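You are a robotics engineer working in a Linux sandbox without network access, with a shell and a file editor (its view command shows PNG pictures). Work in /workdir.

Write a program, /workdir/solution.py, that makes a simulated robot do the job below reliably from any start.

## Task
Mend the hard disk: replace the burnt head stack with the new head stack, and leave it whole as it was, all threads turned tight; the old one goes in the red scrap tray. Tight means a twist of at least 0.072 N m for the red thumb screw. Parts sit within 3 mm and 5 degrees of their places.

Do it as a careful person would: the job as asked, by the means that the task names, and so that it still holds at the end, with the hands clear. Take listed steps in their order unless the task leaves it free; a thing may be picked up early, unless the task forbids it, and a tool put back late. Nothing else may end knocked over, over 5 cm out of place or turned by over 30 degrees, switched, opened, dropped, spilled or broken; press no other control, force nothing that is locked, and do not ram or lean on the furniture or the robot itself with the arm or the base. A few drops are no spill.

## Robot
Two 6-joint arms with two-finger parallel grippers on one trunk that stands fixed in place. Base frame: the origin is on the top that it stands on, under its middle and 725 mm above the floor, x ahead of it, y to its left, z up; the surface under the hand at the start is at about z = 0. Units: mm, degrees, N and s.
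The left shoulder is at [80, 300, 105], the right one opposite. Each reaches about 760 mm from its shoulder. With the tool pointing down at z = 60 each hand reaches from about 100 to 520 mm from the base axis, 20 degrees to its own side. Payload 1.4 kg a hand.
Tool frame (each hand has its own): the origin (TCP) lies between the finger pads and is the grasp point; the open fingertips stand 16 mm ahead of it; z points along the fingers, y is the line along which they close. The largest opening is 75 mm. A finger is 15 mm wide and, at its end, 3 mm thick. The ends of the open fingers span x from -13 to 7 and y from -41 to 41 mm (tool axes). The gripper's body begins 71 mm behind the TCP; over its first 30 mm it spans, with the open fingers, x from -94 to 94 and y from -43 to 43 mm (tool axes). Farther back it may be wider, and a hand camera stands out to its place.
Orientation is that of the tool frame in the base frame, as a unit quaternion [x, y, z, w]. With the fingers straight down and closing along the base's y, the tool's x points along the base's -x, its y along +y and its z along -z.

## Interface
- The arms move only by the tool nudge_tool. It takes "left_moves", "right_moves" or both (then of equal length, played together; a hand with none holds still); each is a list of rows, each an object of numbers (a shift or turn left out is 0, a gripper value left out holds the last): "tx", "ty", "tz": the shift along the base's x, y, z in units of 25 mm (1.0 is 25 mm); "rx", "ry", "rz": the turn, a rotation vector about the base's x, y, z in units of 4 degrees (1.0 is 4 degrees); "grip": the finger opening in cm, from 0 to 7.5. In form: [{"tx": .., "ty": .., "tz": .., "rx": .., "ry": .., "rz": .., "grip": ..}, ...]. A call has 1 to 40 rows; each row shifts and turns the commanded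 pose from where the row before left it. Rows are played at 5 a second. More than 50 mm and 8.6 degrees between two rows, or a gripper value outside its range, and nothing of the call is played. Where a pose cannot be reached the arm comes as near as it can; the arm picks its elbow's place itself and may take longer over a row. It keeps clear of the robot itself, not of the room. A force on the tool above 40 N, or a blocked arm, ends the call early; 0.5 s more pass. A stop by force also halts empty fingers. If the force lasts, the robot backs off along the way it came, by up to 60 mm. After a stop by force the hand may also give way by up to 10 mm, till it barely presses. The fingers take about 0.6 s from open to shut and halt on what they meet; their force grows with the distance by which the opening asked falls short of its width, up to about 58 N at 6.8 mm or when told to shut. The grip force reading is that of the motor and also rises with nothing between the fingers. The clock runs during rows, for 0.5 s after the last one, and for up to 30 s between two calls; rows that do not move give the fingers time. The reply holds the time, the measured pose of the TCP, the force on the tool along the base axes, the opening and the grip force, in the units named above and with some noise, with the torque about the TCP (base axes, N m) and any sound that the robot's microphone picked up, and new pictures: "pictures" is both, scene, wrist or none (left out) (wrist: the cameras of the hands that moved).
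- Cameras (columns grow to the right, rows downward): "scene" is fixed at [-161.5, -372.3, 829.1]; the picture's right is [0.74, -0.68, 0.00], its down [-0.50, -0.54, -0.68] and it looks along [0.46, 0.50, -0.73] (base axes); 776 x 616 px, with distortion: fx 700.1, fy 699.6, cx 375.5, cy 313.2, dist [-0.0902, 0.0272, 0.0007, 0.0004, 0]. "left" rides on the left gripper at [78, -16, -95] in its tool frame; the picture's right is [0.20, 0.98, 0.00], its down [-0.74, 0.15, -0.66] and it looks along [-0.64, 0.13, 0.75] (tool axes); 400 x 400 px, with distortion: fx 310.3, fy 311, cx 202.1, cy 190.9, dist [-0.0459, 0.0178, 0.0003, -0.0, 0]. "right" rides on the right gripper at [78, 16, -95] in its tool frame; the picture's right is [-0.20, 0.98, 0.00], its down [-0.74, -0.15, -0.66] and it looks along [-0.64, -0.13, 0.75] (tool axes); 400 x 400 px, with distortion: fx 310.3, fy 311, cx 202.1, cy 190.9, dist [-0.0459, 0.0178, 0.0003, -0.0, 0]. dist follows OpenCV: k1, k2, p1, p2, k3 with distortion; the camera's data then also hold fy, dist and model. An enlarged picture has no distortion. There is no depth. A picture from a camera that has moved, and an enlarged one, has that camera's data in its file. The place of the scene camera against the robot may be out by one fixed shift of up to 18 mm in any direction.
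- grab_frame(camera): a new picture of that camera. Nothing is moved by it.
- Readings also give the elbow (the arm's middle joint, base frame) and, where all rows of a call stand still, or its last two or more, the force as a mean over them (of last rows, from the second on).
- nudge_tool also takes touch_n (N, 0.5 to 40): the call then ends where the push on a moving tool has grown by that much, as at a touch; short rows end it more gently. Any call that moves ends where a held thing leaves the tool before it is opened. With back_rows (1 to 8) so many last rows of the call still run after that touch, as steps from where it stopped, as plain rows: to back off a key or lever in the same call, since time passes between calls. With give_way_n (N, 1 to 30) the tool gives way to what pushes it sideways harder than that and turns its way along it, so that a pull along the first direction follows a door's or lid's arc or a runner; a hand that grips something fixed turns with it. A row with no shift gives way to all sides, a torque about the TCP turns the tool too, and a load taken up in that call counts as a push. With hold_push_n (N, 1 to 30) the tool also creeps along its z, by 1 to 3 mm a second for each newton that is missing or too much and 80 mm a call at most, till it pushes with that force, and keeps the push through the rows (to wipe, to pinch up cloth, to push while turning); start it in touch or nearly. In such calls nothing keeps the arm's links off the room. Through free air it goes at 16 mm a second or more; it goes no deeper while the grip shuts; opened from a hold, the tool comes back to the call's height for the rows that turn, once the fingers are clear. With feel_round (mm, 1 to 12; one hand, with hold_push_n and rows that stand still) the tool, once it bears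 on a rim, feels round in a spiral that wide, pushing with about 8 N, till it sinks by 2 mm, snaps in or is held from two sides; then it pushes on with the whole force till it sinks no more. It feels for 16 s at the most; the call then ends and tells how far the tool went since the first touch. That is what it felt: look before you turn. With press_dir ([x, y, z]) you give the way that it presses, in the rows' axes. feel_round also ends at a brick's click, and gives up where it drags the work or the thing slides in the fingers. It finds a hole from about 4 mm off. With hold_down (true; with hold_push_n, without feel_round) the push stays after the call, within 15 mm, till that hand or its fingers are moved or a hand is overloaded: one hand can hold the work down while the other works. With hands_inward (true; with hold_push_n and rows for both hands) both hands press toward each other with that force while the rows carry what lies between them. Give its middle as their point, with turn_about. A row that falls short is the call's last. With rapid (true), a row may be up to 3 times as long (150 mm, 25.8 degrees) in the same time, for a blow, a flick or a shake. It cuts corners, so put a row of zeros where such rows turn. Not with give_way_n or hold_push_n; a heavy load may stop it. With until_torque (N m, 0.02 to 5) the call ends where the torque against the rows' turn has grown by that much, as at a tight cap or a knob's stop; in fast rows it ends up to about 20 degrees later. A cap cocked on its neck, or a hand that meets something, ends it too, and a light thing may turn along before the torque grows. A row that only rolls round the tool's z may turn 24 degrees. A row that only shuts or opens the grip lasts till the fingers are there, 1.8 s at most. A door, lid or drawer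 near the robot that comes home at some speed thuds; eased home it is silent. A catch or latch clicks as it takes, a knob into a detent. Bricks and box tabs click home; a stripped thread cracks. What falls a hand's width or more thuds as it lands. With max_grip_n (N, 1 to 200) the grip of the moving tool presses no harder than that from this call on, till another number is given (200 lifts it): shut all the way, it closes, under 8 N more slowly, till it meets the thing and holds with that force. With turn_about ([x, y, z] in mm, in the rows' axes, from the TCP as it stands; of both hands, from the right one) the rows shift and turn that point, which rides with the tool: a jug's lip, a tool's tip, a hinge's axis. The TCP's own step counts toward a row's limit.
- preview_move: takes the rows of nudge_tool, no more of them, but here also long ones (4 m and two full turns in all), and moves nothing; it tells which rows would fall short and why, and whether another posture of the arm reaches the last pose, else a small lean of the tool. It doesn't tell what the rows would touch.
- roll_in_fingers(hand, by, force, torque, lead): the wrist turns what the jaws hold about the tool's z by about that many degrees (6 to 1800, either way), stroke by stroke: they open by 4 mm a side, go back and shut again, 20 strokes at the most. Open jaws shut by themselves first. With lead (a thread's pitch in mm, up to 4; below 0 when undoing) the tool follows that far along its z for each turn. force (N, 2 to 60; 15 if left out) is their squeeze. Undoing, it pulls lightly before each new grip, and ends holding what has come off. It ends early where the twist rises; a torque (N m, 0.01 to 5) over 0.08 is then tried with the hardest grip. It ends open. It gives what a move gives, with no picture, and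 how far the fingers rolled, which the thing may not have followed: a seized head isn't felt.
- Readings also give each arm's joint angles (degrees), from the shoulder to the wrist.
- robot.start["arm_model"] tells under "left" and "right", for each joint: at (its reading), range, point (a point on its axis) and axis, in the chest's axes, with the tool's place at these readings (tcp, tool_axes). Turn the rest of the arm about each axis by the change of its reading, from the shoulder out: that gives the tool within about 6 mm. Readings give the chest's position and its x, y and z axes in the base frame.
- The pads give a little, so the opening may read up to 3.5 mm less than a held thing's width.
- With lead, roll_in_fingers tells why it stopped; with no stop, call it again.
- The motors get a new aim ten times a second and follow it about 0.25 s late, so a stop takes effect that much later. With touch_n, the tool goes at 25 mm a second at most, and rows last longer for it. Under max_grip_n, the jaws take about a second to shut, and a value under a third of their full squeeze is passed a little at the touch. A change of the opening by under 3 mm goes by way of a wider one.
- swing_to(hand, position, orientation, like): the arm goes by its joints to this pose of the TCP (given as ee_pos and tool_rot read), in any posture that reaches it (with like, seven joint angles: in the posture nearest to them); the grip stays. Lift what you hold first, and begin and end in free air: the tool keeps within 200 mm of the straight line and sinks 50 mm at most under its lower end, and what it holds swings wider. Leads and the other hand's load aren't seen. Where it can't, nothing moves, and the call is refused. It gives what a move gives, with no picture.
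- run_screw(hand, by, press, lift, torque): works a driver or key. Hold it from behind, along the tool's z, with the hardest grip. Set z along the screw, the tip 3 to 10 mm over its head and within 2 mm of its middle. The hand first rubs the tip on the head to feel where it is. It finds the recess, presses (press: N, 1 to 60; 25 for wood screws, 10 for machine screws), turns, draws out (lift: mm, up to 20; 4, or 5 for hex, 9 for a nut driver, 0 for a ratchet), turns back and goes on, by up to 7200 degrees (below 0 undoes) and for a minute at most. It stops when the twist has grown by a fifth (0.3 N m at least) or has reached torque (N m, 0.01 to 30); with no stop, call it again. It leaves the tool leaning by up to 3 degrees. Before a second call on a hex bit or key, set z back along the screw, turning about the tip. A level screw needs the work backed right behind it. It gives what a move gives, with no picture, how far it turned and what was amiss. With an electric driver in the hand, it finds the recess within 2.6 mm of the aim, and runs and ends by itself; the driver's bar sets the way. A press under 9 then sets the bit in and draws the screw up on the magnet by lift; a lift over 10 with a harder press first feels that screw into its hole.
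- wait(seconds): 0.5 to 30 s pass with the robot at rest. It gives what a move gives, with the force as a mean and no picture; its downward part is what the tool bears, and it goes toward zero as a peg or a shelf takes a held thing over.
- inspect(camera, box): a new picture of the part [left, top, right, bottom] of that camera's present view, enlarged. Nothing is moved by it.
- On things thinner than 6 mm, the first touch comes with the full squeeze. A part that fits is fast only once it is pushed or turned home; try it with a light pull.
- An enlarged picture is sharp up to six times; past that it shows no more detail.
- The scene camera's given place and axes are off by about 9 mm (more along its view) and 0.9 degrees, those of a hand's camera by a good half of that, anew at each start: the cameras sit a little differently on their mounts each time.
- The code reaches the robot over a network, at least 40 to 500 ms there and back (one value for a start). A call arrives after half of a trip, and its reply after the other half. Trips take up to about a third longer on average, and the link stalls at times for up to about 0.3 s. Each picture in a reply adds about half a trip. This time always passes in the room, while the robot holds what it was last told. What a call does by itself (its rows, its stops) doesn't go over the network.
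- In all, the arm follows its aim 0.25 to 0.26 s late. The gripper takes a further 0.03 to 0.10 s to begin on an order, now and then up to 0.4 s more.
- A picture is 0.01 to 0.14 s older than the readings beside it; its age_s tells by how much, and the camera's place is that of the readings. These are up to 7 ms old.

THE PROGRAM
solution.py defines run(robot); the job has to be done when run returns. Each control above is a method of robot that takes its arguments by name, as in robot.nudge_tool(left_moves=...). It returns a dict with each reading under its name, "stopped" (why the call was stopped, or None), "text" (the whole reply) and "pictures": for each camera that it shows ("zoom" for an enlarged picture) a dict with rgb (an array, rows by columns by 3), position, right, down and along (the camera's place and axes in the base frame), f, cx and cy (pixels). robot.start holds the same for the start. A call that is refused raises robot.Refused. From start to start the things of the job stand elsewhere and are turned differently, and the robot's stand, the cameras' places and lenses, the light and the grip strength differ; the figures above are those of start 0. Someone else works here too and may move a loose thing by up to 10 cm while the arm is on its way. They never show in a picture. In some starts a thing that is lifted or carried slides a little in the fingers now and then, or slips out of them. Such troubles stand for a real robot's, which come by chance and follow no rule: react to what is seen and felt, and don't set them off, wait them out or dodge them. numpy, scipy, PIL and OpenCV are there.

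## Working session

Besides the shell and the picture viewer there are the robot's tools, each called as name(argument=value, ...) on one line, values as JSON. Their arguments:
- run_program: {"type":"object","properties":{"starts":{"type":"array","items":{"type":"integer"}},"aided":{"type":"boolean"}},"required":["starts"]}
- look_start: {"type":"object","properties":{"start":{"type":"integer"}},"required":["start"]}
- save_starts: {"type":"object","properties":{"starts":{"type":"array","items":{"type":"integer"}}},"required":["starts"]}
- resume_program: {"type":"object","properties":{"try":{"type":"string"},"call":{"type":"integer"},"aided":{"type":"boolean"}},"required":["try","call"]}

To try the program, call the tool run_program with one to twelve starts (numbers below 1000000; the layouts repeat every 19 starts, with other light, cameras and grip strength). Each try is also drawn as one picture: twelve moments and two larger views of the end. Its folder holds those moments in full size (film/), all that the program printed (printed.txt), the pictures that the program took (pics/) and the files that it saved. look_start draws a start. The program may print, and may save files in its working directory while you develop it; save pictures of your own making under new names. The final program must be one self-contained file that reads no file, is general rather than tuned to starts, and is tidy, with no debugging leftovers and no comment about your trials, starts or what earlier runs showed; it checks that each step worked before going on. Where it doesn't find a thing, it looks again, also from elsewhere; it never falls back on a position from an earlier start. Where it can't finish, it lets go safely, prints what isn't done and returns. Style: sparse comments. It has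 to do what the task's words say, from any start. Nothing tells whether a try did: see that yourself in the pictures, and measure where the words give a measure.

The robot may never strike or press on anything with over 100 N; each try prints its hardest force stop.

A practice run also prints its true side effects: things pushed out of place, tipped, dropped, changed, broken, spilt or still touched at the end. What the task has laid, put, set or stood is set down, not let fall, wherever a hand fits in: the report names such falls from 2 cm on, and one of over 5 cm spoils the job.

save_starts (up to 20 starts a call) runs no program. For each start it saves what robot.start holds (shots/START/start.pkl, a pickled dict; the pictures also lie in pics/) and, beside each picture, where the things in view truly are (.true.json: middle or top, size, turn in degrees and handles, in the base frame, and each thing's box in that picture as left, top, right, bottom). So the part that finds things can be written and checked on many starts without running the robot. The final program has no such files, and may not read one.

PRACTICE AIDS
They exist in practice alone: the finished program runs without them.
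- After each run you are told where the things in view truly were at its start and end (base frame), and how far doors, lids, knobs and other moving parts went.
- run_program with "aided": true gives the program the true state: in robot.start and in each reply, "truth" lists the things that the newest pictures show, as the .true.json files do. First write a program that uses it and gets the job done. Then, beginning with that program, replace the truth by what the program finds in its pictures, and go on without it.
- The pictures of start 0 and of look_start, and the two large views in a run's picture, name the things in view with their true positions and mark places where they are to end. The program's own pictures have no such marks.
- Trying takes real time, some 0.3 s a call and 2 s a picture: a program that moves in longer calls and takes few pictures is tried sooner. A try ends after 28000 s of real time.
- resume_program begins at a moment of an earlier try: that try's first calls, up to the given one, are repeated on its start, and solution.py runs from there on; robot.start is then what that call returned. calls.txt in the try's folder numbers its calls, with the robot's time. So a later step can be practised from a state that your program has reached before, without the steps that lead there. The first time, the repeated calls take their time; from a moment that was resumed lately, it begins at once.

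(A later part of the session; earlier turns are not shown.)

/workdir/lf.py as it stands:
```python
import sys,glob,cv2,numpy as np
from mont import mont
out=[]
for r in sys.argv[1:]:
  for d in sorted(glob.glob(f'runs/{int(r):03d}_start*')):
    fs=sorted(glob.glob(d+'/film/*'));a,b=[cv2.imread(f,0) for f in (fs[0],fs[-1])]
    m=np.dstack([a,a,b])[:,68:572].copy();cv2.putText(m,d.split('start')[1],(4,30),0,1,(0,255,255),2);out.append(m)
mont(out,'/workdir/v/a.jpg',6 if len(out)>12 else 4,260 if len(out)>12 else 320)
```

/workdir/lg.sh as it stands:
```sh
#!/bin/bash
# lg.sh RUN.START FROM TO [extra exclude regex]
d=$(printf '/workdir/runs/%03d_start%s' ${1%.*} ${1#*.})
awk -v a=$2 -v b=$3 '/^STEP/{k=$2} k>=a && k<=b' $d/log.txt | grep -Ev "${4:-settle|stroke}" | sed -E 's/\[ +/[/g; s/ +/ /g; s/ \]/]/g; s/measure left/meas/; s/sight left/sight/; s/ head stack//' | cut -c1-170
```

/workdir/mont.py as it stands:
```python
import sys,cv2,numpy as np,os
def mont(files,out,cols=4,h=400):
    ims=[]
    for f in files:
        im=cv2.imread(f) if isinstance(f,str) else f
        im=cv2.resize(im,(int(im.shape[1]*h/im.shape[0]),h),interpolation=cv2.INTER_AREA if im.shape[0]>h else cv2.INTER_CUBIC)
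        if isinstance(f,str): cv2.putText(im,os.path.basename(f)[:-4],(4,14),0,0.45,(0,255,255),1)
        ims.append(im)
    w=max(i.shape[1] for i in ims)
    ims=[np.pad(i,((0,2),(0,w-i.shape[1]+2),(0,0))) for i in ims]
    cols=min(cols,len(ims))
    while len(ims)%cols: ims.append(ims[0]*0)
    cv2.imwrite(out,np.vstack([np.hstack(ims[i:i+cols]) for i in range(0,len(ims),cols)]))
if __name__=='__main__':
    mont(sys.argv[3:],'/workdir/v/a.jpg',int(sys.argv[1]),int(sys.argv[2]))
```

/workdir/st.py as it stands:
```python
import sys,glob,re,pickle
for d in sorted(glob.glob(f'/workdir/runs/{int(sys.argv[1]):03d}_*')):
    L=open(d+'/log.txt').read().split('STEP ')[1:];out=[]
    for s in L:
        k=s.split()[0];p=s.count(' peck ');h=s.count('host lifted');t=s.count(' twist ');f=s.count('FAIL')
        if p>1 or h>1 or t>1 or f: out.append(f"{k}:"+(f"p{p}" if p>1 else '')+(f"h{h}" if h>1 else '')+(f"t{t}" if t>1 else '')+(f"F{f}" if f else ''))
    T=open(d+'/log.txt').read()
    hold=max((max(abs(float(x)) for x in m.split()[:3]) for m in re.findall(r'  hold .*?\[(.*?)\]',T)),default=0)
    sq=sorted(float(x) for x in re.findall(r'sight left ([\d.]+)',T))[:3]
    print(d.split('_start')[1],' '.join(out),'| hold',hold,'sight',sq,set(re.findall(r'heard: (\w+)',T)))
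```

run_program(starts=[236,237,238,239,240,241,242,248,253,254,247,245])

```text
start 236: the program ran to its end; ended at 1907 s after 958 calls; force stops 0; side effects: none; picture: runs/047_start236/film.png
truly, at the start (base frame, mm): new head stack middle [312.0, 300.0, 9.0], turned 88.0 degrees; hard disk cover middle [310.0, 100.0, 32.0], turned -90.0 degrees; red thumb screw middle [244.0, 144.0, 34.0], turned -90.0 degrees; red thumb screw middle [376.0, 143.0, 34.0], turned -90.0 degrees; red thumb screw middle [244.0, 57.0, 34.0], turned -90.0 degrees; red thumb screw middle [376.0, 56.0, 34.0], turned -90.0 degrees; red scrap tray top [445.0, 260.0, 4.0], turned -90.0 degrees; red scrap tray middle [445.0, 260.0, 12.0], turned -90.0 degrees; screw holder middle [340.0, 265.0, 6.0], turned -90.0 degrees; slim laptop drive middle [465.0, -250.0, 23.0], turned -90.0 degrees; yellow shock pad middle [460.0, -345.0, 3.0], turned -96.0 degrees; orange sealing frame middle [302.0, -255.0, 7.0], turned -88.0 degrees; bridge board middle [440.0, -420.0, 8.0], turned -85.0 degrees; head stack stand middle [258.0, 265.0, 12.0], turned -90.0 degrees; rugged case shell middle [310.0, -420.0, 23.0], turned -90.0 degrees; hard disk body middle [310.0, 100.0, 17.0], turned -90.0 degrees
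truly, at the end (base frame, mm): hard disk cover middle [311.0, 100.0, 32.0], turned -90.0 degrees; red thumb screw middle [244.0, 144.0, 34.0], turned -31.0 degrees; red thumb screw middle [376.0, 143.0, 34.0], turned -30.0 degrees; red thumb screw middle [244.0, 57.0, 34.0], turned 58.0 degrees; red thumb screw middle [376.0, 56.0, 34.0], turned 68.0 degrees; burnt head stack middle [445.0, 257.0, 11.0], turned -68.0 degrees; red scrap tray top [445.0, 260.0, 4.0], turned -90.0 degrees; rugged case lid middle [302.0, -585.0, 6.0], turned -92.0 degrees; rugged case shell middle [310.0, -420.0, 23.0], turned -90.0 degrees; folded teal t-shirt middle [274.0, 678.0, 29.0], turned -89.0 degrees; folded teal t-shirt middle [281.0, 681.0, 9.0], turned -91.0 degrees; bridge board middle [440.0, -420.0, 8.0], turned -85.0 degrees; screw holder middle [337.0, 265.0, 6.0], turned -88.0 degrees; head stack stand middle [258.0, 265.0, 12.0], turned -90.0 degrees; orange sealing frame middle [302.0, -255.0, 7.0], turned -88.0 degrees; red scrap tray middle [445.0, 260.0, 12.0], turned -90.0 degrees
The disk is mended.

start 237: the program ran to its end; ended at 2046 s after 818 calls; force stops 0; side effects: none; picture: runs/047_start237/film.png
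truly, at the start (base frame, mm): new head stack middle [307.0, 166.0, 7.0], turned 92.0 degrees; hard disk cover middle [310.0, 50.0, 32.0], turned -90.0 degrees; red thumb screw middle [244.0, 94.0, 34.0], turned -90.0 degrees; red thumb screw middle [376.0, 93.0, 34.0], turned -90.0 degrees; red thumb screw middle [244.0, 7.0, 34.0], turned -90.0 degrees; red thumb screw middle [376.0, 6.0, 34.0], turned -90.0 degrees; red scrap tray top [445.0, 210.0, 4.0], turned -90.0 degrees; slim laptop drive middle [465.0, -300.0, 23.0], turned -90.0 degrees; red scrap tray middle [445.0, 210.0, 12.0], turned -90.0 degrees; screw holder middle [340.0, 215.0, 6.0], turned -90.0 degrees; orange sealing frame middle [302.0, -305.0, 7.0], turned -88.0 degrees; yellow shock pad middle [460.0, -395.0, 3.0], turned -96.0 degrees; head stack stand middle [258.0, 215.0, 12.0], turned -90.0 degrees; bridge board middle [440.0, -470.0, 8.0], turned -85.0 degrees; rugged case shell middle [310.0, -470.0, 23.0], turned -90.0 degrees; hard disk body middle [310.0, 50.0, 17.0], turned -90.0 degrees
truly, at the end (base frame, mm): hard disk cover middle [310.0, 50.0, 32.0], turned -90.0 degrees; red thumb screw middle [244.0, 94.0, 34.0], turned -4.0 degrees; red thumb screw middle [376.0, 93.0, 34.0], turned -32.0 degrees; red thumb screw middle [244.0, 7.0, 34.0], turned 51.0 degrees; red thumb screw middle [376.0, 6.0, 34.0], turned 66.0 degrees; burnt head stack middle [445.0, 207.0, 11.0], turned -69.0 degrees; red scrap tray top [445.0, 210.0, 4.0], turned -90.0 degrees; rugged case shell middle [310.0, -470.0, 23.0], turned -90.0 degrees; folded teal t-shirt middle [274.0, 628.0, 29.0], turned -89.0 degrees; rugged case lid middle [302.0, -635.0, 6.0], turned -92.0 degrees; folded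 teal t-shirt middle [281.0, 631.0, 9.0], turned -91.0 degrees; bridge board middle [440.0, -470.0, 8.0], turned -85.0 degrees; yellow shock pad middle [460.0, -395.0, 3.0], turned -96.0 degrees; orange sealing frame middle [302.0, -305.0, 7.0], turned -88.0 degrees; portable drive leaflet middle [634.0, -470.0, 133.0], turned -90.0 degrees; screw holder middle [337.0, 216.0, 6.0], turned -89.0 degrees
The disk is mended.

start 238: the program ran to its end; ended at 1774 s after 846 calls; force stops 0; side effects: none; picture: runs/047_start238/film.png
truly, at the start (base frame, mm): new head stack middle [412.0, -51.0, 7.0], turned -128.0 degrees; hard disk cover middle [260.0, 0.0, 32.0], turned -90.0 degrees; red thumb screw middle [194.0, 44.0, 34.0], turned -90.0 degrees; red thumb screw middle [326.0, 43.0, 34.0], turned -90.0 degrees; red thumb screw middle [194.0, -43.0, 34.0], turned -90.0 degrees; red thumb screw middle [326.0, -44.0, 34.0], turned -90.0 degrees; red scrap tray top [395.0, 160.0, 4.0], turned -90.0 degrees; slim laptop drive middle [415.0, -350.0, 23.0], turned -90.0 degrees; red scrap tray middle [395.0, 160.0, 12.0], turned -90.0 degrees; yellow shock pad middle [410.0, -445.0, 3.0], turned -96.0 degrees; orange sealing frame middle [252.0, -355.0, 7.0], turned -88.0 degrees; screw holder middle [290.0, 165.0, 6.0], turned -90.0 degrees; head stack stand middle [208.0, 165.0, 12.0], turned -90.0 degrees; hard disk leaflet middle [570.0, -62.0, 133.0], turned -89.0 degrees; rugged case shell middle [260.0, -520.0, 23.0], turned -90.0 degrees; portable drive leaflet middle [584.0, -520.0, 133.0], turned -90.0 degrees
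truly, at the end (base frame, mm): hard disk cover middle [260.0, 0.0, 32.0], turned -90.0 degrees; red thumb screw middle [194.0, 44.0, 34.0], turned 2.0 degrees; red thumb screw middle [326.0, 43.0, 34.0], turned -30.0 degrees; red thumb screw middle [194.0, -43.0, 34.0], turned 51.0 degrees; red thumb screw middle [326.0, -44.0, 34.0], turned 67.0 degrees; burnt head stack middle [390.0, 157.0, 11.0], turned -69.0 degrees; red scrap tray top [395.0, 160.0, 4.0], turned -90.0 degrees; rugged case shell middle [260.0, -520.0, 23.0], turned -90.0 degrees; folded teal t-shirt middle [224.0, 578.0, 29.0], turned -89.0 degrees; bridge board middle [390.0, -520.0, 8.0], turned -85.0 degrees; folded teal t-shirt middle [231.0, 581.0, 9.0], turned -91.0 degrees; yellow shock pad middle [410.0, -445.0, 3.0], turned -96.0 degrees; rugged case lid middle [252.0, -685.0, 6.0], turned -92.0 degrees; orange sealing frame middle [252.0, -355.0, 7.0], turned -88.0 degrees; slim laptop drive middle [415.0, -350.0, 23.0], turned -90.0 degrees; portable drive leaflet middle [584.0, -520.0, 133.0], turned -90.0 degrees
The disk is mended.

start 239: the program ran to its end; ended at 1693 s after 820 calls; force stops 0; side effects: none; picture: runs/047_start239/film.png
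truly, at the start (base frame, mm): new head stack middle [379.0, 244.0, 19.0], turned -10.0 degrees; hard disk cover middle [310.0, 50.0, 32.0], turned -90.0 degrees; red thumb screw middle [244.0, 94.0, 34.0], turned -90.0 degrees; red thumb screw middle [376.0, 93.0, 34.0], turned -90.0 degrees; red thumb screw middle [244.0, 7.0, 34.0], turned -90.0 degrees; red thumb screw middle [376.0, 6.0, 34.0], turned -90.0 degrees; red scrap tray top [470.0, 121.0, 4.0], turned 90.0 degrees; screw holder middle [386.0, 256.0, 6.0], turned -88.0 degrees; slim laptop drive middle [465.0, -300.0, 23.0], turned -90.0 degrees; orange sealing frame middle [302.0, -305.0, 7.0], turned -88.0 degrees; yellow shock pad middle [460.0, -395.0, 3.0], turned -96.0 degrees; head stack stand middle [258.0, 215.0, 12.0], turned -90.0 degrees; red scrap tray middle [470.0, 121.0, 12.0], turned 90.0 degrees; bridge board middle [440.0, -470.0, 8.0], turned -85.0 degrees; rugged case shell middle [310.0, -470.0, 23.0], turned -90.0 degrees; hard disk body middle [310.0, 50.0, 17.0], turned -90.0 degrees
truly, at the end (base frame, mm): new head stack middle [270.0, 52.0, 22.0], turned -91.0 degrees; hard disk cover middle [310.0, 50.0, 32.0], turned -90.0 degrees; red thumb screw middle [244.0, 94.0, 34.0], turned -14.0 degrees; red thumb screw middle [376.0, 93.0, 34.0], turned -34.0 degrees; red thumb screw middle [244.0, 7.0, 34.0], turned 55.0 degrees; red thumb screw middle [376.0, 6.0, 34.0], turned 66.0 degrees; burnt head stack middle [474.0, 125.0, 11.0], turned 111.0 degrees; red scrap tray top [470.0, 121.0, 4.0], turned 90.0 degrees; rugged case shell middle [310.0, -470.0, 23.0], turned -90.0 degrees; folded teal t-shirt middle [274.0, 628.0, 29.0], turned -89.0 degrees; folded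 teal t-shirt middle [281.0, 631.0, 9.0], turned -91.0 degrees; rugged case lid middle [302.0, -635.0, 6.0], turned -92.0 degrees; bridge board middle [440.0, -470.0, 8.0], turned -85.0 degrees; yellow shock pad middle [460.0, -395.0, 3.0], turned -96.0 degrees; orange sealing frame middle [302.0, -305.0, 7.0], turned -88.0 degrees; screw holder middle [382.0, 257.0, 6.0], turned -87.0 degrees
The disk is mended.

start 240: the program ran to its end; ended at 1717 s after 828 calls; force stops 0; side effects: none; picture: runs/047_start240/film.png
truly, at the start (base frame, mm): new head stack middle [345.0, -75.0, 7.0], turned 109.0 degrees; hard disk cover middle [260.0, 50.0, 32.0], turned -90.0 degrees; red thumb screw middle [194.0, 94.0, 34.0], turned -90.0 degrees; red thumb screw middle [326.0, 93.0, 34.0], turned -90.0 degrees; red thumb screw middle [194.0, 7.0, 34.0], turned -90.0 degrees; red thumb screw middle [326.0, 6.0, 34.0], turned -90.0 degrees; red scrap tray top [395.0, 210.0, 4.0], turned -90.0 degrees; slim laptop drive middle [415.0, -300.0, 23.0], turned -90.0 degrees; red scrap tray middle [395.0, 210.0, 12.0], turned -90.0 degrees; yellow shock pad middle [410.0, -395.0, 3.0], turned -96.0 degrees; screw holder middle [290.0, 215.0, 6.0], turned -90.0 degrees; orange sealing frame middle [252.0, -305.0, 7.0], turned -88.0 degrees; bridge board middle [390.0, -470.0, 8.0], turned -85.0 degrees; head stack stand middle [208.0, 215.0, 12.0], turned -90.0 degrees; rugged case shell middle [260.0, -470.0, 23.0], turned -90.0 degrees; portable drive leaflet middle [584.0, -470.0, 133.0], turned -90.0 degrees
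truly, at the end (base frame, mm): hard disk cover middle [259.0, 50.0, 32.0], turned -90.0 degrees; red thumb screw middle [194.0, 94.0, 34.0], turned -6.0 degrees; red thumb screw middle [326.0, 93.0, 34.0], turned -37.0 degrees; red thumb screw middle [194.0, 7.0, 34.0], turned 56.0 degrees; red thumb screw middle [326.0, 6.0, 34.0], turned 61.0 degrees; burnt head stack middle [394.0, 205.0, 11.0], turned -69.0 degrees; red scrap tray top [395.0, 210.0, 4.0], turned -90.0 degrees; rugged case shell middle [260.0, -470.0, 23.0], turned -90.0 degrees; folded teal t-shirt middle [224.0, 628.0, 29.0], turned -89.0 degrees; rugged case lid middle [252.0, -635.0, 6.0], turned -92.0 degrees; bridge board middle [390.0, -470.0, 8.0], turned -85.0 degrees; folded teal t-shirt middle [231.0, 631.0, 9.0], turned -91.0 degrees; yellow shock pad middle [410.0, -395.0, 3.0], turned -96.0 degrees; orange sealing frame middle [252.0, -305.0, 7.0], turned -88.0 degrees; slim laptop drive middle [415.0, -300.0, 23.0], turned -90.0 degrees; portable drive leaflet middle [584.0, -470.0, 133.0], turned -90.0 degrees
The disk is mended.

start 241: the program ran to its end; ended at 1860 s after 889 calls; force stops 0; side effects: none; picture: runs/047_start241/film.png
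truly, at the start (base frame, mm): new head stack middle [362.0, -147.0, 7.0], turned 78.0 degrees; hard disk cover middle [260.0, 0.0, 32.0], turned -90.0 degrees; red thumb screw middle [194.0, 44.0, 34.0], turned -90.0 degrees; red thumb screw middle [326.0, 43.0, 34.0], turned -90.0 degrees; red thumb screw middle [194.0, -43.0, 34.0], turned -90.0 degrees; red thumb screw middle [326.0, -44.0, 34.0], turned -90.0 degrees; red scrap tray top [395.0, 160.0, 4.0], turned -90.0 degrees; slim laptop drive middle [415.0, -350.0, 23.0], turned -90.0 degrees; red scrap tray middle [395.0, 160.0, 12.0], turned -90.0 degrees; yellow shock pad middle [410.0, -445.0, 3.0], turned -96.0 degrees; orange sealing frame middle [252.0, -355.0, 7.0], turned -88.0 degrees; screw holder middle [290.0, 165.0, 6.0], turned -90.0 degrees; head stack stand middle [208.0, 165.0, 12.0], turned -90.0 degrees; hard disk leaflet middle [587.0, 68.0, 133.0], turned -90.0 degrees; portable drive leaflet middle [584.0, -520.0, 133.0], turned -90.0 degrees; hard disk body middle [260.0, 0.0, 17.0], turned -90.0 degrees
truly, at the end (base frame, mm): hard disk cover middle [260.0, 0.0, 32.0], turned -90.0 degrees; red thumb screw middle [194.0, 44.0, 34.0], turned -10.0 degrees; red thumb screw middle [326.0, 43.0, 34.0], turned -28.0 degrees; red thumb screw middle [194.0, -43.0, 34.0], turned 56.0 degrees; red thumb screw middle [326.0, -44.0, 34.0], turned 59.0 degrees; burnt head stack middle [395.0, 156.0, 11.0], turned -70.0 degrees; red scrap tray top [395.0, 160.0, 4.0], turned -90.0 degrees; rugged case shell middle [260.0, -520.0, 23.0], turned -90.0 degrees; folded teal t-shirt middle [224.0, 578.0, 29.0], turned -89.0 degrees; folded teal t-shirt middle [231.0, 581.0, 9.0], turned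 -91.0 degrees; bridge board middle [390.0, -520.0, 8.0], turned -85.0 degrees; yellow shock pad middle [410.0, -445.0, 3.0], turned -96.0 degrees; rugged case lid middle [252.0, -685.0, 6.0], turned -92.0 degrees; orange sealing frame middle [252.0, -355.0, 7.0], turned -88.0 degrees; slim laptop drive middle [415.0, -350.0, 23.0], turned -90.0 degrees; portable drive leaflet middle [584.0, -520.0, 133.0], turned -90.0 degrees
The disk is mended.

start 242: the program ran to its end; ended at 1725 s after 822 calls; force stops 0; side effects: none; picture: runs/047_start242/film.png
truly, at the start (base frame, mm): new head stack middle [222.0, -78.0, 7.0], turned -90.0 degrees; hard disk cover middle [260.0, 100.0, 32.0], turned -90.0 degrees; red thumb screw middle [194.0, 144.0, 34.0], turned -90.0 degrees; red thumb screw middle [326.0, 143.0, 34.0], turned -90.0 degrees; red thumb screw middle [194.0, 57.0, 34.0], turned -90.0 degrees; red thumb screw middle [326.0, 56.0, 34.0], turned -90.0 degrees; red scrap tray top [395.0, 260.0, 4.0], turned -90.0 degrees; slim laptop drive middle [415.0, -250.0, 23.0], turned -90.0 degrees; red scrap tray middle [395.0, 260.0, 12.0], turned -90.0 degrees; drive rest middle [415.0, -250.0, 9.0], turned -90.0 degrees; yellow shock pad middle [410.0, -345.0, 3.0], turned -96.0 degrees; screw holder middle [290.0, 265.0, 6.0], turned -90.0 degrees; bridge board middle [390.0, -420.0, 8.0], turned -85.0 degrees; orange sealing frame middle [252.0, -255.0, 7.0], turned -88.0 degrees; hard disk leaflet middle [569.0, 165.0, 133.0], turned -89.0 degrees; rugged case shell middle [260.0, -420.0, 23.0], turned -90.0 degrees
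truly, at the end (base frame, mm): hard disk cover middle [260.0, 101.0, 32.0], turned -90.0 degrees; red thumb screw middle [194.0, 144.0, 34.0], turned -2.0 degrees; red thumb screw middle [326.0, 143.0, 34.0], turned -29.0 degrees; red thumb screw middle [194.0, 57.0, 34.0], turned 65.0 degrees; red thumb screw middle [326.0, 56.0, 34.0], turned 59.0 degrees; burnt head stack middle [392.0, 257.0, 11.0], turned -69.0 degrees; red scrap tray top [395.0, 260.0, 4.0], turned -90.0 degrees; rugged case lid middle [252.0, -585.0, 6.0], turned -92.0 degrees; rugged case shell middle [260.0, -420.0, 23.0], turned -90.0 degrees; bridge board middle [390.0, -420.0, 8.0], turned -85.0 degrees; folded teal t-shirt middle [224.0, 678.0, 29.0], turned -89.0 degrees; folded teal t-shirt middle [231.0, 681.0, 9.0], turned -91.0 degrees; yellow shock pad middle [410.0, -345.0, 3.0], turned -96.0 degrees; screw holder middle [286.0, 270.0, 6.0], turned -90.0 degrees; portable drive leaflet middle [584.0, -420.0, 133.0], turned -90.0 degrees; red scrap tray middle [395.0, 260.0, 12.0], turned -90.0 degrees
The disk is mended.

start 248: the program ran to its end; ended at 1863 s after 884 calls; force stops 0; side effects: none; picture: runs/047_start248/film.png
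truly, at the start (base frame, mm): new head stack middle [314.0, 104.0, 7.0], turned -176.0 degrees; hard disk cover middle [310.0, 0.0, 32.0], turned -90.0 degrees; red thumb screw middle [244.0, 44.0, 34.0], turned -90.0 degrees; red thumb screw middle [376.0, 43.0, 34.0], turned -90.0 degrees; red thumb screw middle [244.0, -43.0, 34.0], turned -90.0 degrees; red thumb screw middle [376.0, -44.0, 34.0], turned -90.0 degrees; red scrap tray top [445.0, 160.0, 4.0], turned -90.0 degrees; slim laptop drive middle [465.0, -350.0, 23.0], turned -90.0 degrees; orange sealing frame middle [302.0, -355.0, 7.0], turned -88.0 degrees; screw holder middle [340.0, 165.0, 6.0], turned -90.0 degrees; red scrap tray middle [445.0, 160.0, 12.0], turned -90.0 degrees; yellow shock pad middle [460.0, -445.0, 3.0], turned -96.0 degrees; head stack stand middle [258.0, 165.0, 12.0], turned -90.0 degrees; bridge board middle [440.0, -520.0, 8.0], turned -85.0 degrees; hard disk leaflet middle [629.0, 80.0, 133.0], turned -90.0 degrees; hard disk body middle [310.0, 0.0, 17.0], turned -90.0 degrees
truly, at the end (base frame, mm): hard disk cover middle [311.0, 0.0, 32.0], turned -90.0 degrees; red thumb screw middle [244.0, 44.0, 34.0], turned -11.0 degrees; red thumb screw middle [376.0, 43.0, 34.0], turned -32.0 degrees; red thumb screw middle [244.0, -43.0, 34.0], turned 55.0 degrees; red thumb screw middle [376.0, -44.0, 34.0], turned 72.0 degrees; burnt head stack middle [441.0, 158.0, 11.0], turned -69.0 degrees; red scrap tray top [445.0, 160.0, 4.0], turned -90.0 degrees; folded teal t-shirt middle [274.0, 578.0, 29.0], turned -89.0 degrees; folded teal t-shirt middle [281.0, 581.0, 9.0], turned -91.0 degrees; rugged case shell middle [310.0, -520.0, 23.0], turned -90.0 degrees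; bridge board middle [440.0, -520.0, 8.0], turned -85.0 degrees; orange sealing frame middle [302.0, -355.0, 7.0], turned -88.0 degrees; yellow shock pad middle [460.0, -445.0, 3.0], turned -96.0 degrees; rugged case lid middle [302.0, -685.0, 6.0], turned -92.0 degrees; slim laptop drive middle [465.0, -350.0, 23.0], turned -90.0 degrees; portable drive leaflet middle [634.0, -520.0, 133.0], turned -90.0 degrees
The disk is mended.

start 253: the program ran to its end; ended at 1985 s after 854 calls; force stops 0; side effects: none; picture: runs/047_start253/film.png
truly, at the start (base frame, mm): new head stack middle [290.0, -95.0, 7.0], turned 11.0 degrees; hard disk cover middle [210.0, 0.0, 32.0], turned -90.0 degrees; red thumb screw middle [144.0, 44.0, 34.0], turned -90.0 degrees; red thumb screw middle [276.0, 43.0, 34.0], turned -90.0 degrees; red thumb screw middle [144.0, -43.0, 34.0], turned -90.0 degrees; red thumb screw middle [276.0, -44.0, 34.0], turned -90.0 degrees; red scrap tray top [345.0, 160.0, 4.0], turned -90.0 degrees; slim laptop drive middle [365.0, -350.0, 23.0], turned -90.0 degrees; drive rest middle [365.0, -350.0, 9.0], turned -90.0 degrees; red scrap tray middle [345.0, 160.0, 12.0], turned -90.0 degrees; yellow shock pad middle [360.0, -445.0, 3.0], turned -96.0 degrees; screw holder middle [240.0, 165.0, 6.0], turned -90.0 degrees; orange sealing frame middle [202.0, -355.0, 7.0], turned -88.0 degrees; bridge board middle [340.0, -520.0, 8.0], turned -85.0 degrees; portable drive leaflet middle [534.0, -520.0, 133.0], turned -90.0 degrees; hard disk leaflet middle [517.0, 25.0, 133.0], turned -90.0 degrees
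truly, at the end (base frame, mm): hard disk cover middle [211.0, 0.0, 32.0], turned -90.0 degrees; red thumb screw middle [144.0, 44.0, 34.0], turned -11.0 degrees; red thumb screw middle [276.0, 43.0, 34.0], turned -36.0 degrees; red thumb screw middle [144.0, -43.0, 34.0], turned 54.0 degrees; red thumb screw middle [276.0, -44.0, 34.0], turned 64.0 degrees; burnt head stack middle [345.0, 155.0, 11.0], turned -69.0 degrees; red scrap tray top [345.0, 160.0, 4.0], turned -90.0 degrees; bridge board middle [340.0, -520.0, 8.0], turned -85.0 degrees; rugged case shell middle [210.0, -520.0, 23.0], turned -90.0 degrees; yellow shock pad middle [360.0, -445.0, 3.0], turned -96.0 degrees; folded teal t-shirt middle [174.0, 578.0, 29.0], turned -89.0 degrees; rugged case lid middle [202.0, -685.0, 6.0], turned -92.0 degrees; slim laptop drive middle [365.0, -350.0, 23.0], turned -90.0 degrees; portable drive leaflet middle [534.0, -520.0, 133.0], turned -90.0 degrees; drive rest middle [365.0, -350.0, 9.0], turned -90.0 degrees; orange sealing frame middle [202.0, -355.0, 7.0], turned -88.0 degrees
The disk is mended.

start 254: the program ran to its end; ended at 1036 s after 475 calls; force stops 0; side effects: none; picture: runs/047_start254/film.png
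truly, at the start (base frame, mm): new head stack middle [278.0, 132.0, 13.0], turned -90.0 degrees; hard disk cover middle [260.0, 0.0, 32.0], turned -90.0 degrees; red thumb screw middle [194.0, 44.0, 34.0], turned -90.0 degrees; red thumb screw middle [326.0, 43.0, 34.0], turned -90.0 degrees; red thumb screw middle [194.0, -43.0, 34.0], turned -90.0 degrees; red thumb screw middle [326.0, -44.0, 34.0], turned -90.0 degrees; red scrap tray top [395.0, 160.0, 4.0], turned -90.0 degrees; slim laptop drive middle [415.0, -350.0, 23.0], turned -90.0 degrees; red scrap tray middle [395.0, 160.0, 12.0], turned -90.0 degrees; yellow shock pad middle [410.0, -445.0, 3.0], turned -96.0 degrees; orange sealing frame middle [252.0, -355.0, 7.0], turned -88.0 degrees; screw holder middle [299.0, 156.0, 6.0], turned -87.0 degrees; head stack stand middle [208.0, 165.0, 12.0], turned -90.0 degrees; portable drive leaflet middle [584.0, -520.0, 133.0], turned -90.0 degrees; hard disk leaflet middle [561.0, -3.0, 133.0], turned -91.0 degrees; hard disk body middle [260.0, 0.0, 17.0], turned -90.0 degrees
truly, at the end (base frame, mm): new head stack middle [297.0, 281.0, 7.0], turned -76.0 degrees; hard disk cover middle [380.0, 311.0, 18.0], turned -90.0 degrees; top magnet middle [206.0, -91.0, 5.0], turned -90.0 degrees; red thumb screw middle [302.0, 108.0, 15.0], turned 49.0 degrees; red thumb screw middle [297.0, 203.0, 15.0], turned 53.0 degrees; red thumb screw middle [299.0, 171.0, 15.0], turned 71.0 degrees; red thumb screw middle [301.0, 140.0, 15.0], turned 57.0 degrees; burnt head stack middle [397.0, 154.0, 11.0], turned -69.0 degrees; red scrap tray top [395.0, 160.0, 4.0], turned -90.0 degrees; rugged case shell middle [260.0, -520.0, 23.0], turned -90.0 degrees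; folded teal t-shirt middle [224.0, 578.0, 29.0], turned -89.0 degrees; folded teal t-shirt middle [231.0, 581.0, 9.0], turned -91.0 degrees; bridge board middle [390.0, -520.0, 8.0], turned -85.0 degrees; yellow shock pad middle [410.0, -445.0, 3.0], turned -96.0 degrees; rugged case lid middle [252.0, -685.0, 6.0], turned -92.0 degrees; orange sealing frame middle [252.0, -355.0, 7.0], turned -88.0 degrees
Trouble in the step 'fit the new head stack': no hand can move the new head stack to a free spot.
Trouble in the step 'fit the new head stack': no hand can move the new head stack to a free spot.
Trouble in the step 'fit the new head stack': no hand can move the new head stack to a free spot.
Trouble in the step 'fit the new head stack': no hand can move the new head stack to a free spot.
Trouble in the step 'fit the new head stack': no hand can move the new head stack to a free spot.
Trouble in the step 'fit the new head stack': no hand can move the new head stack to a free spot.
Trouble in the step 'fit the new head stack': no hand can move the new head stack to a free spot.
Trouble in the step 'fit the new head stack': no hand can move the new head stack to a free spot.
Not done: fit the new head stack; fit the magnet; fit the cover; fit and tighten screw 1; fit and tighten screw 2; fit and tighten screw 3; fit and tighten screw 4.

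start 247: the program ran to its end; ended at 1885 s after 879 calls; force stops 0; side effects: none; picture: runs/047_start247/film.png
truly, at the start (base frame, mm): new head stack middle [102.0, 44.0, 7.0], turned 82.0 degrees; hard disk cover middle [260.0, 0.0, 32.0], turned -90.0 degrees; red thumb screw middle [194.0, 44.0, 34.0], turned -90.0 degrees; red thumb screw middle [326.0, 43.0, 34.0], turned -90.0 degrees; red thumb screw middle [194.0, -43.0, 34.0], turned -90.0 degrees; red thumb screw middle [326.0, -44.0, 34.0], turned -90.0 degrees; red scrap tray top [395.0, 160.0, 4.0], turned -90.0 degrees; slim laptop drive middle [415.0, -350.0, 23.0], turned -90.0 degrees; drive rest middle [415.0, -350.0, 9.0], turned -90.0 degrees; red scrap tray middle [395.0, 160.0, 12.0], turned -90.0 degrees; yellow shock pad middle [410.0, -445.0, 3.0], turned -96.0 degrees; orange sealing frame middle [252.0, -355.0, 7.0], turned -88.0 degrees; screw holder middle [290.0, 165.0, 6.0], turned -90.0 degrees; head stack stand middle [208.0, 165.0, 12.0], turned -90.0 degrees; bridge board middle [390.0, -520.0, 8.0], turned -85.0 degrees; rugged case shell middle [260.0, -520.0, 23.0], turned -90.0 degrees
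truly, at the end (base frame, mm): hard disk cover middle [260.0, 0.0, 32.0], turned -90.0 degrees; red thumb screw middle [194.0, 44.0, 34.0], turned -4.0 degrees; red thumb screw middle [326.0, 43.0, 34.0], turned -30.0 degrees; red thumb screw middle [194.0, -43.0, 34.0], turned 32.0 degrees; red thumb screw middle [326.0, -44.0, 34.0], turned 59.0 degrees; burnt head stack middle [397.0, 155.0, 11.0], turned -70.0 degrees; red scrap tray top [395.0, 160.0, 4.0], turned -90.0 degrees; rugged case shell middle [260.0, -520.0, 23.0], turned -90.0 degrees; bridge board middle [390.0, -520.0, 8.0], turned -85.0 degrees; yellow shock pad middle [410.0, -445.0, 3.0], turned -96.0 degrees; rugged case lid middle [252.0, -685.0, 6.0], turned -92.0 degrees; folded teal t-shirt middle [224.0, 578.0, 29.0], turned -89.0 degrees; orange sealing frame middle [252.0, -355.0, 7.0], turned -88.0 degrees; slim laptop drive middle [415.0, -350.0, 23.0], turned -90.0 degrees; drive rest middle [415.0, -350.0, 9.0], turned -90.0 degrees; portable drive leaflet middle [584.0, -520.0, 133.0], turned -90.0 degrees
Trouble in the step 'fit the magnet': the magnet is not seen where it was.
The disk is mended.

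start 245: the program ran to its end; ended at 1833 s after 815 calls; force stops 0; side effects: none; picture: runs/047_start245/film.png
truly, at the start (base frame, mm): new head stack middle [130.0, 192.0, 9.0], turned -112.0 degrees; hard disk cover middle [260.0, 0.0, 32.0], turned -90.0 degrees; red thumb screw middle [194.0, 44.0, 34.0], turned -90.0 degrees; red thumb screw middle [326.0, 43.0, 34.0], turned -90.0 degrees; red thumb screw middle [194.0, -43.0, 34.0], turned -90.0 degrees; red thumb screw middle [326.0, -44.0, 34.0], turned -90.0 degrees; red scrap tray top [395.0, 160.0, 4.0], turned -90.0 degrees; slim laptop drive middle [415.0, -350.0, 23.0], turned -90.0 degrees; red scrap tray middle [395.0, 160.0, 12.0], turned -90.0 degrees; yellow shock pad middle [410.0, -445.0, 3.0], turned -96.0 degrees; orange sealing frame middle [252.0, -355.0, 7.0], turned -88.0 degrees; screw holder middle [290.0, 165.0, 6.0], turned -90.0 degrees; hard disk leaflet middle [571.0, 98.0, 133.0], turned -92.0 degrees; portable drive leaflet middle [584.0, -520.0, 133.0], turned -90.0 degrees; head stack stand middle [167.0, 143.0, 12.0], turned -95.0 degrees; hard disk body middle [260.0, 0.0, 17.0], turned -90.0 degrees
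truly, at the end (base frame, mm): hard disk cover middle [260.0, 0.0, 32.0], turned -90.0 degrees; red thumb screw middle [194.0, 44.0, 34.0], turned 10.0 degrees; red thumb screw middle [326.0, 43.0, 34.0], turned -29.0 degrees; red thumb screw middle [194.0, -43.0, 34.0], turned 62.0 degrees; red thumb screw middle [326.0, -44.0, 34.0], turned 68.0 degrees; burnt head stack middle [395.0, 157.0, 11.0], turned -69.0 degrees; red scrap tray top [395.0, 160.0, 4.0], turned -90.0 degrees; rugged case shell middle [260.0, -520.0, 23.0], turned -90.0 degrees; folded teal t-shirt middle [224.0, 578.0, 29.0], turned -89.0 degrees; folded teal t-shirt middle [231.0, 581.0, 9.0], turned -91.0 degrees; bridge board middle [390.0, -520.0, 8.0], turned -85.0 degrees; yellow shock pad middle [410.0, -445.0, 3.0], turned -96.0 degrees; rugged case lid middle [252.0, -685.0, 6.0], turned -92.0 degrees; portable drive leaflet middle [584.0, -520.0, 133.0], turned -90.0 degrees; screw holder middle [288.0, 165.0, 6.0], turned -89.0 degrees; red scrap tray middle [395.0, 160.0, 12.0], turned -90.0 degrees
The disk is mended.
```

```bash
cd /workdir; python3 st.py 47; python3 lf.py 47
```

```text
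236  | hold 0.77 sight [0.71, 0.79, 0.8] {'pop', 'snap'}
237  | hold 0.96 sight [0.68, 0.69, 0.7] {'pop', 'snap'}
238  | hold 0.68 sight [0.61, 0.69, 0.73] {'pop', 'snap'}
239  | hold 0.92 sight [0.67, 0.71, 0.74] {'pop', 'snap'}
240  | hold 0.68 sight [0.67, 0.74, 0.75] {'pop', 'snap'}
241 6:p2 10:p2 | hold 1.29 sight [0.66, 0.7, 0.73] {'pop', 'snap'}
242  | hold 0.65 sight [0.72, 0.77, 0.8] {'pop', 'snap'}
245  | hold 0.88 sight [0.73, 0.75, 0.8] {'pop', 'snap'}
247 11:F1 | hold 1.17 sight [0.75, 0.82, 0.82] {'pop', 'snap'}
248  | hold 0.87 sight [0.68, 0.69, 0.71] {'pop', 'snap'}
253 14:p2 | hold 1.03 sight [0.76, 0.8, 0.82] {'pop', 'snap'}
254 10:F8 | hold 1.26 sight [0.74, 0.78, 0.82] {'pop'}
```

View /workdir/v/a.jpg

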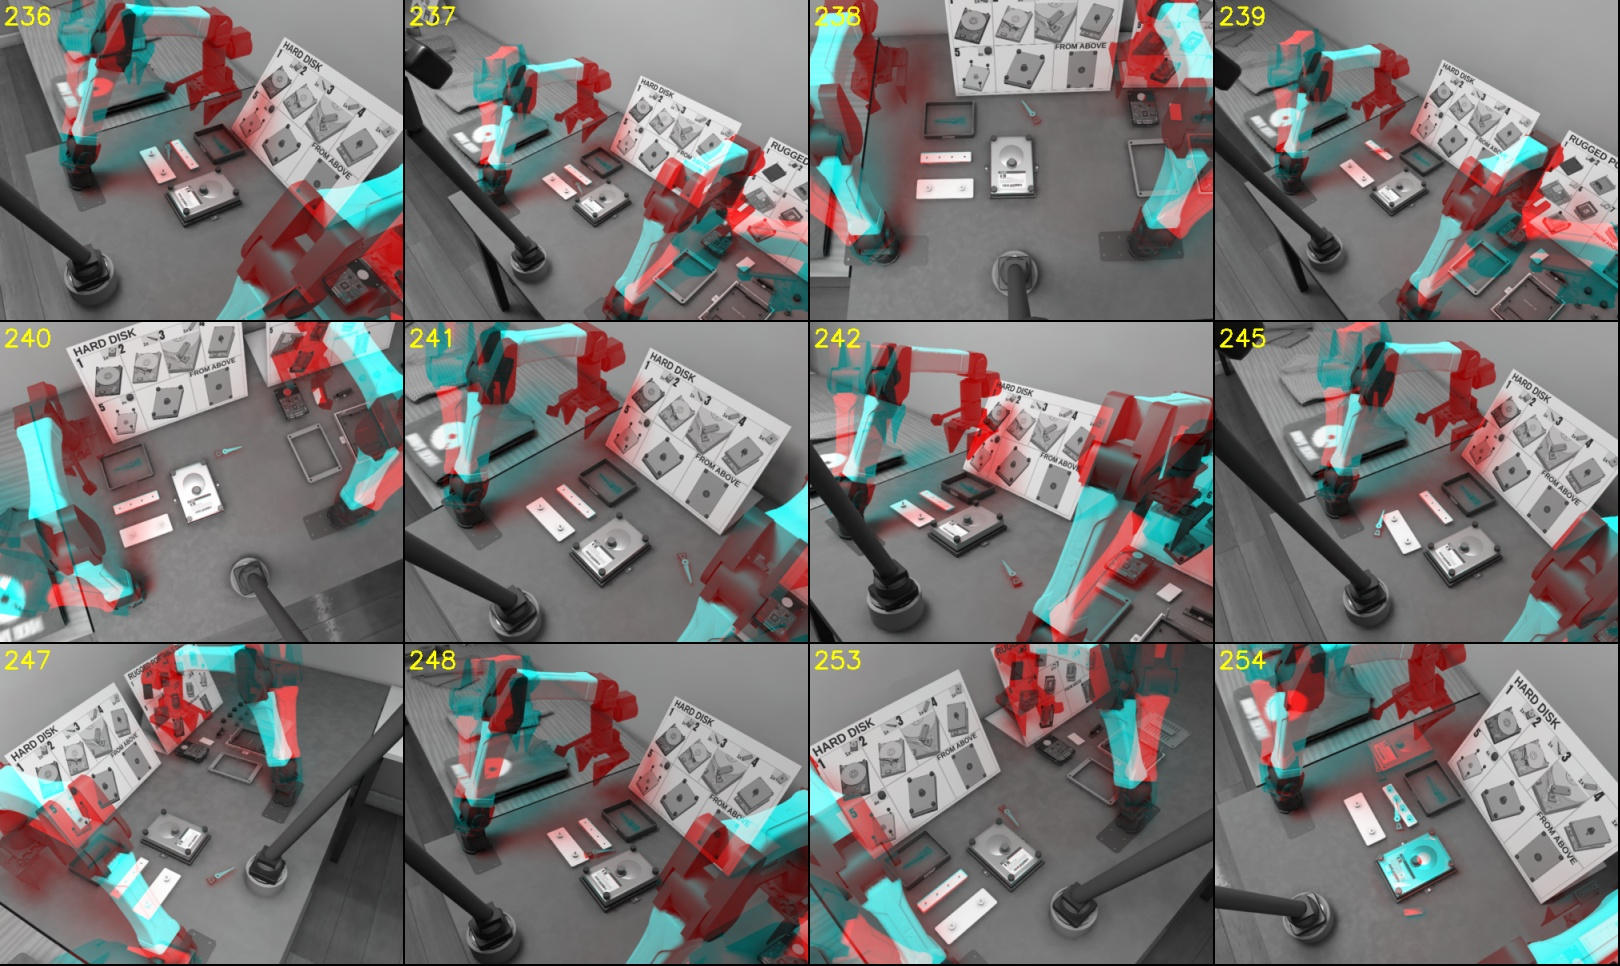

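```bash
cd /workdir && ls && wc -l src/*.py && ./lg.sh 47.254 7 10 | cut -c1-220 | head -150
```

```text
__pycache__
build.sh
dbg.py
dev.py
ed.py
ev.sh
exp
lf.py
lg.sh
mont.py
pics
plot.py
quick.sh
runs
sh.py
short.py
shots
solution.py
src
src_024
src_031
src_036
src_040
src_047
src_old1
st.py
start0
v
  113 src/a_geom.py
  282 src/b_vision.py
  131 src/c_models.py
  354 src/d_arm.py
  363 src/e_hand.py
  573 src/f_job.py
 1816 total
STEP 7 take off the cover calls 312 clock None #87
place left [0. 0. 27.5 -6.28 -6.28 -89.84] to [420. 330.] 0.05 0.0 #88
 sight 0.95 398 [0.09 0.65 0.08 0.01 -0.03 -0.04] #89
 sight 0.94 392 [-0.03 -0.31 -0.08 -0.02 0.1 -0.01] #90
 sight 0.95 380 [0.04 0.14 -0.19 -0.03 0.08 0.04] #91
 close cover 18.0 16.9 40.1 [0.05 -0.71 27.13] #91
 hold cover 0.95 345 [0.12 -0.97 0.14 0.02 0.01 -0.14] 16.9 #92
 hold cover 0.91 332 [-0.01 0.04 0.03 0.02 0.02 -0.03] 16.9 #93
 down [-31.64 -2.27 0.43] #93
 meas cover 0.77 306 [-0.73 -0.35 0.06 0.35 -0.68 -0.33] #94
STEP 8 take off the magnet calls 343 clock None #94
place left [1.13 -0. 10.23 42.02 -0. 175.03] to [210. -75.] 69.05 0.0 #95
 sight right 0.9 413 [-3.22 -9.38 -1.58 -0.15 -2.3 -0.04] #96
 sight right 0.9 388 [-0.54 2.31 0.71 0.73 -0.53 -0.02] #97
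 sight right 0.93 303 [0.28 0.32 -0.74 -0.45 0.42 0.11] #98
 sight right 0.86 427 [0.06 -3.09 0.94 -0.32 0.7 0.03] #99
 sight 0.91 205 [-0.01 0.51 -0.02 0.39 0.26 -0.04] #100
 sight 0.83 250 [-0.09 -0.32 -0.08 0.05 0.17 -0.1] #101
 sight 0.84 273 [-0.3 -0.41 0.02 -0.01 0.1 -0.1] #102
 close magnet 41.5 40.8 45.5 [0.97 0.29 9.93] #102
 sight right 0.69 278 [-1.15 0.04 0.93 0.01 0.17 -0.01] #103
 sight right 0.66 264 [-0.53 0.06 0.05 -0.1 0.1 0.08] #104
 pull 5 [0.23 -0.21 0.13] #104
 pull 6 [0.09 -0.33 0.22] #104
 pull 7 [0.27 -0.29 0.31] #104
 pull 8 [0.1 -0.43 0.4] #104
 *** heard: pop #104
 pull 9 [2.33 -4.07 8.37] #104
 hold magnet 0.99 128 [-0.01 0.26 0.31 -0.16 -0.2 -0.08] 40.8 #105
 hold magnet 0.98 127 [-0.02 0.02 0. -0.02 0. 0.03] 40.8 #106
 down [-0.4 0.71 -0.51] #106
 meas magnet 0.96 145 [-0.08 -0.63 0.14 0.17 0.62 0.57] #107
STEP 9 put the burnt in the tray calls 393 clock None #107
 meas tray 0.97 137 [-0.96 -4.8 -3.75 0.92 -2.72 0.58] #108
 sight 0.92 344 [0.37 -0.02 0.02 -0.12 0.04 -0.19] #109
 sight 0.92 326 [0.12 -0.35 -0.06 -0.13 -0.02 -0.03] #110
 sight 0.95 328 [-0.28 0.33 -0.32 -0.03 0.17 0.] #111
 close burnt 16.0 13.8 34.1 [-2.71 0.51 14.27] #111
 meas disk 0.97 332 [-0.92 -0.49 0.05 -0.12 0.06 -0.04] #112
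 meas disk 0.95 325 [0.23 0.2 -0.07 0.05 -0. 0.06] #113
 host lifted -0.08 of 7.8 #113
 hold burnt 0.9 81 [-0.54 0.46 0.14 -0.05 -0. 0.02] 13.8 #114
 hold burnt 0.91 82 [-0.06 -0. -0.03 -0.07 -0.17 -0.01] 13.8 #115
 meas tray 0.97 90 [-5.68 4.9 -0.4 0.31 -0.12 0.12] #116
 hold burnt 0.92 83 [-0.04 -0. -0.03 -0.02 -0.14 0.] 13.8 #117
 down [0.96 -0.78 0.25] #117
 meas burnt 0.94 139 [-1.07 -0.07 -0.12 -0. -0.2 -0.13] #118
STEP 10 fit the new calls 432 clock None #118
 meas new 0.91 188 [2.81 -5.46 1.05 0.48 -0.52 13.6] #119
 meas screw holder 0.96 43 [-1.65 1.81 0.03 -0.05 -0.07 0.19] #120
ways 0 [] #120
FAIL fit the new no hand can move the new head stack to a free spot #121
 meas new 0.93 191 [1. -1.1 0.74 0.3 -0.54 0.16] #122
 meas screw holder 0.96 43 [0.89 -1.42 0.2 0.02 0.03 0.2] #123
ways 0 [] #123
FAIL fit the new no hand can move the new head stack to a free spot #124
 meas new 0.95 200 [0.23 0.47 0.42 0.04 -0.46 0.02] #125
 meas screw holder 0.12 5 [0.16 0.31 -0.03 -0. 0.01 0.15] #126
ways 0 [] #126
FAIL fit the new no hand can move the new head stack to a free spot #127
 meas new 0.94 199 [0.46 0.19 0.32 0.04 -0.48 0.] #128
 meas screw holder 0.12 5 [0.63 0.39 -0.03 -0. 0.01 0.22] #129
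ways 0 [] #129
FAIL fit the new no hand can move the new head stack to a free spot #130
 meas new 0.95 198 [-0.91 0.3 1.49 0.22 -0.42 -0.14] #131
 meas screw holder 0.94 100 [-0.05 0.81 -0.21 -0.07 -0.21 0.] #132
ways 0 [] #132
FAIL fit the new no hand can move the new head stack to a free spot #133
 meas new 0.96 199 [0.05 -0.28 1.54 -0.15 -0.57 0.09] #134
 meas screw holder 0.93 99 [0.02 -0.21 -0.12 -0. -0.06 -0.] #135
ways 0 [] #135
FAIL fit the new no hand can move the new head stack to a free spot #136
 meas new 0.87 183 [0.52 1.26 -1.18 2.95 1.34 0.33] #137
 meas screw holder 0.0 0 [-0. -0. -0. 0. 0. 0.] #138
ways 0 [] #138
FAIL fit the new no hand can move the new head stack to a free spot #139
 meas new 0.87 183 [0.12 -0.21 -1.09 2.88 1.49 0.13] #140
 meas screw holder 0.0 0 [-0. 0. 0. 0. 0. 0.] #141
ways 0 [] #141
FAIL fit the new no hand can move the new head stack to a free spot #142
END clock None cpu 36.03 #142
```

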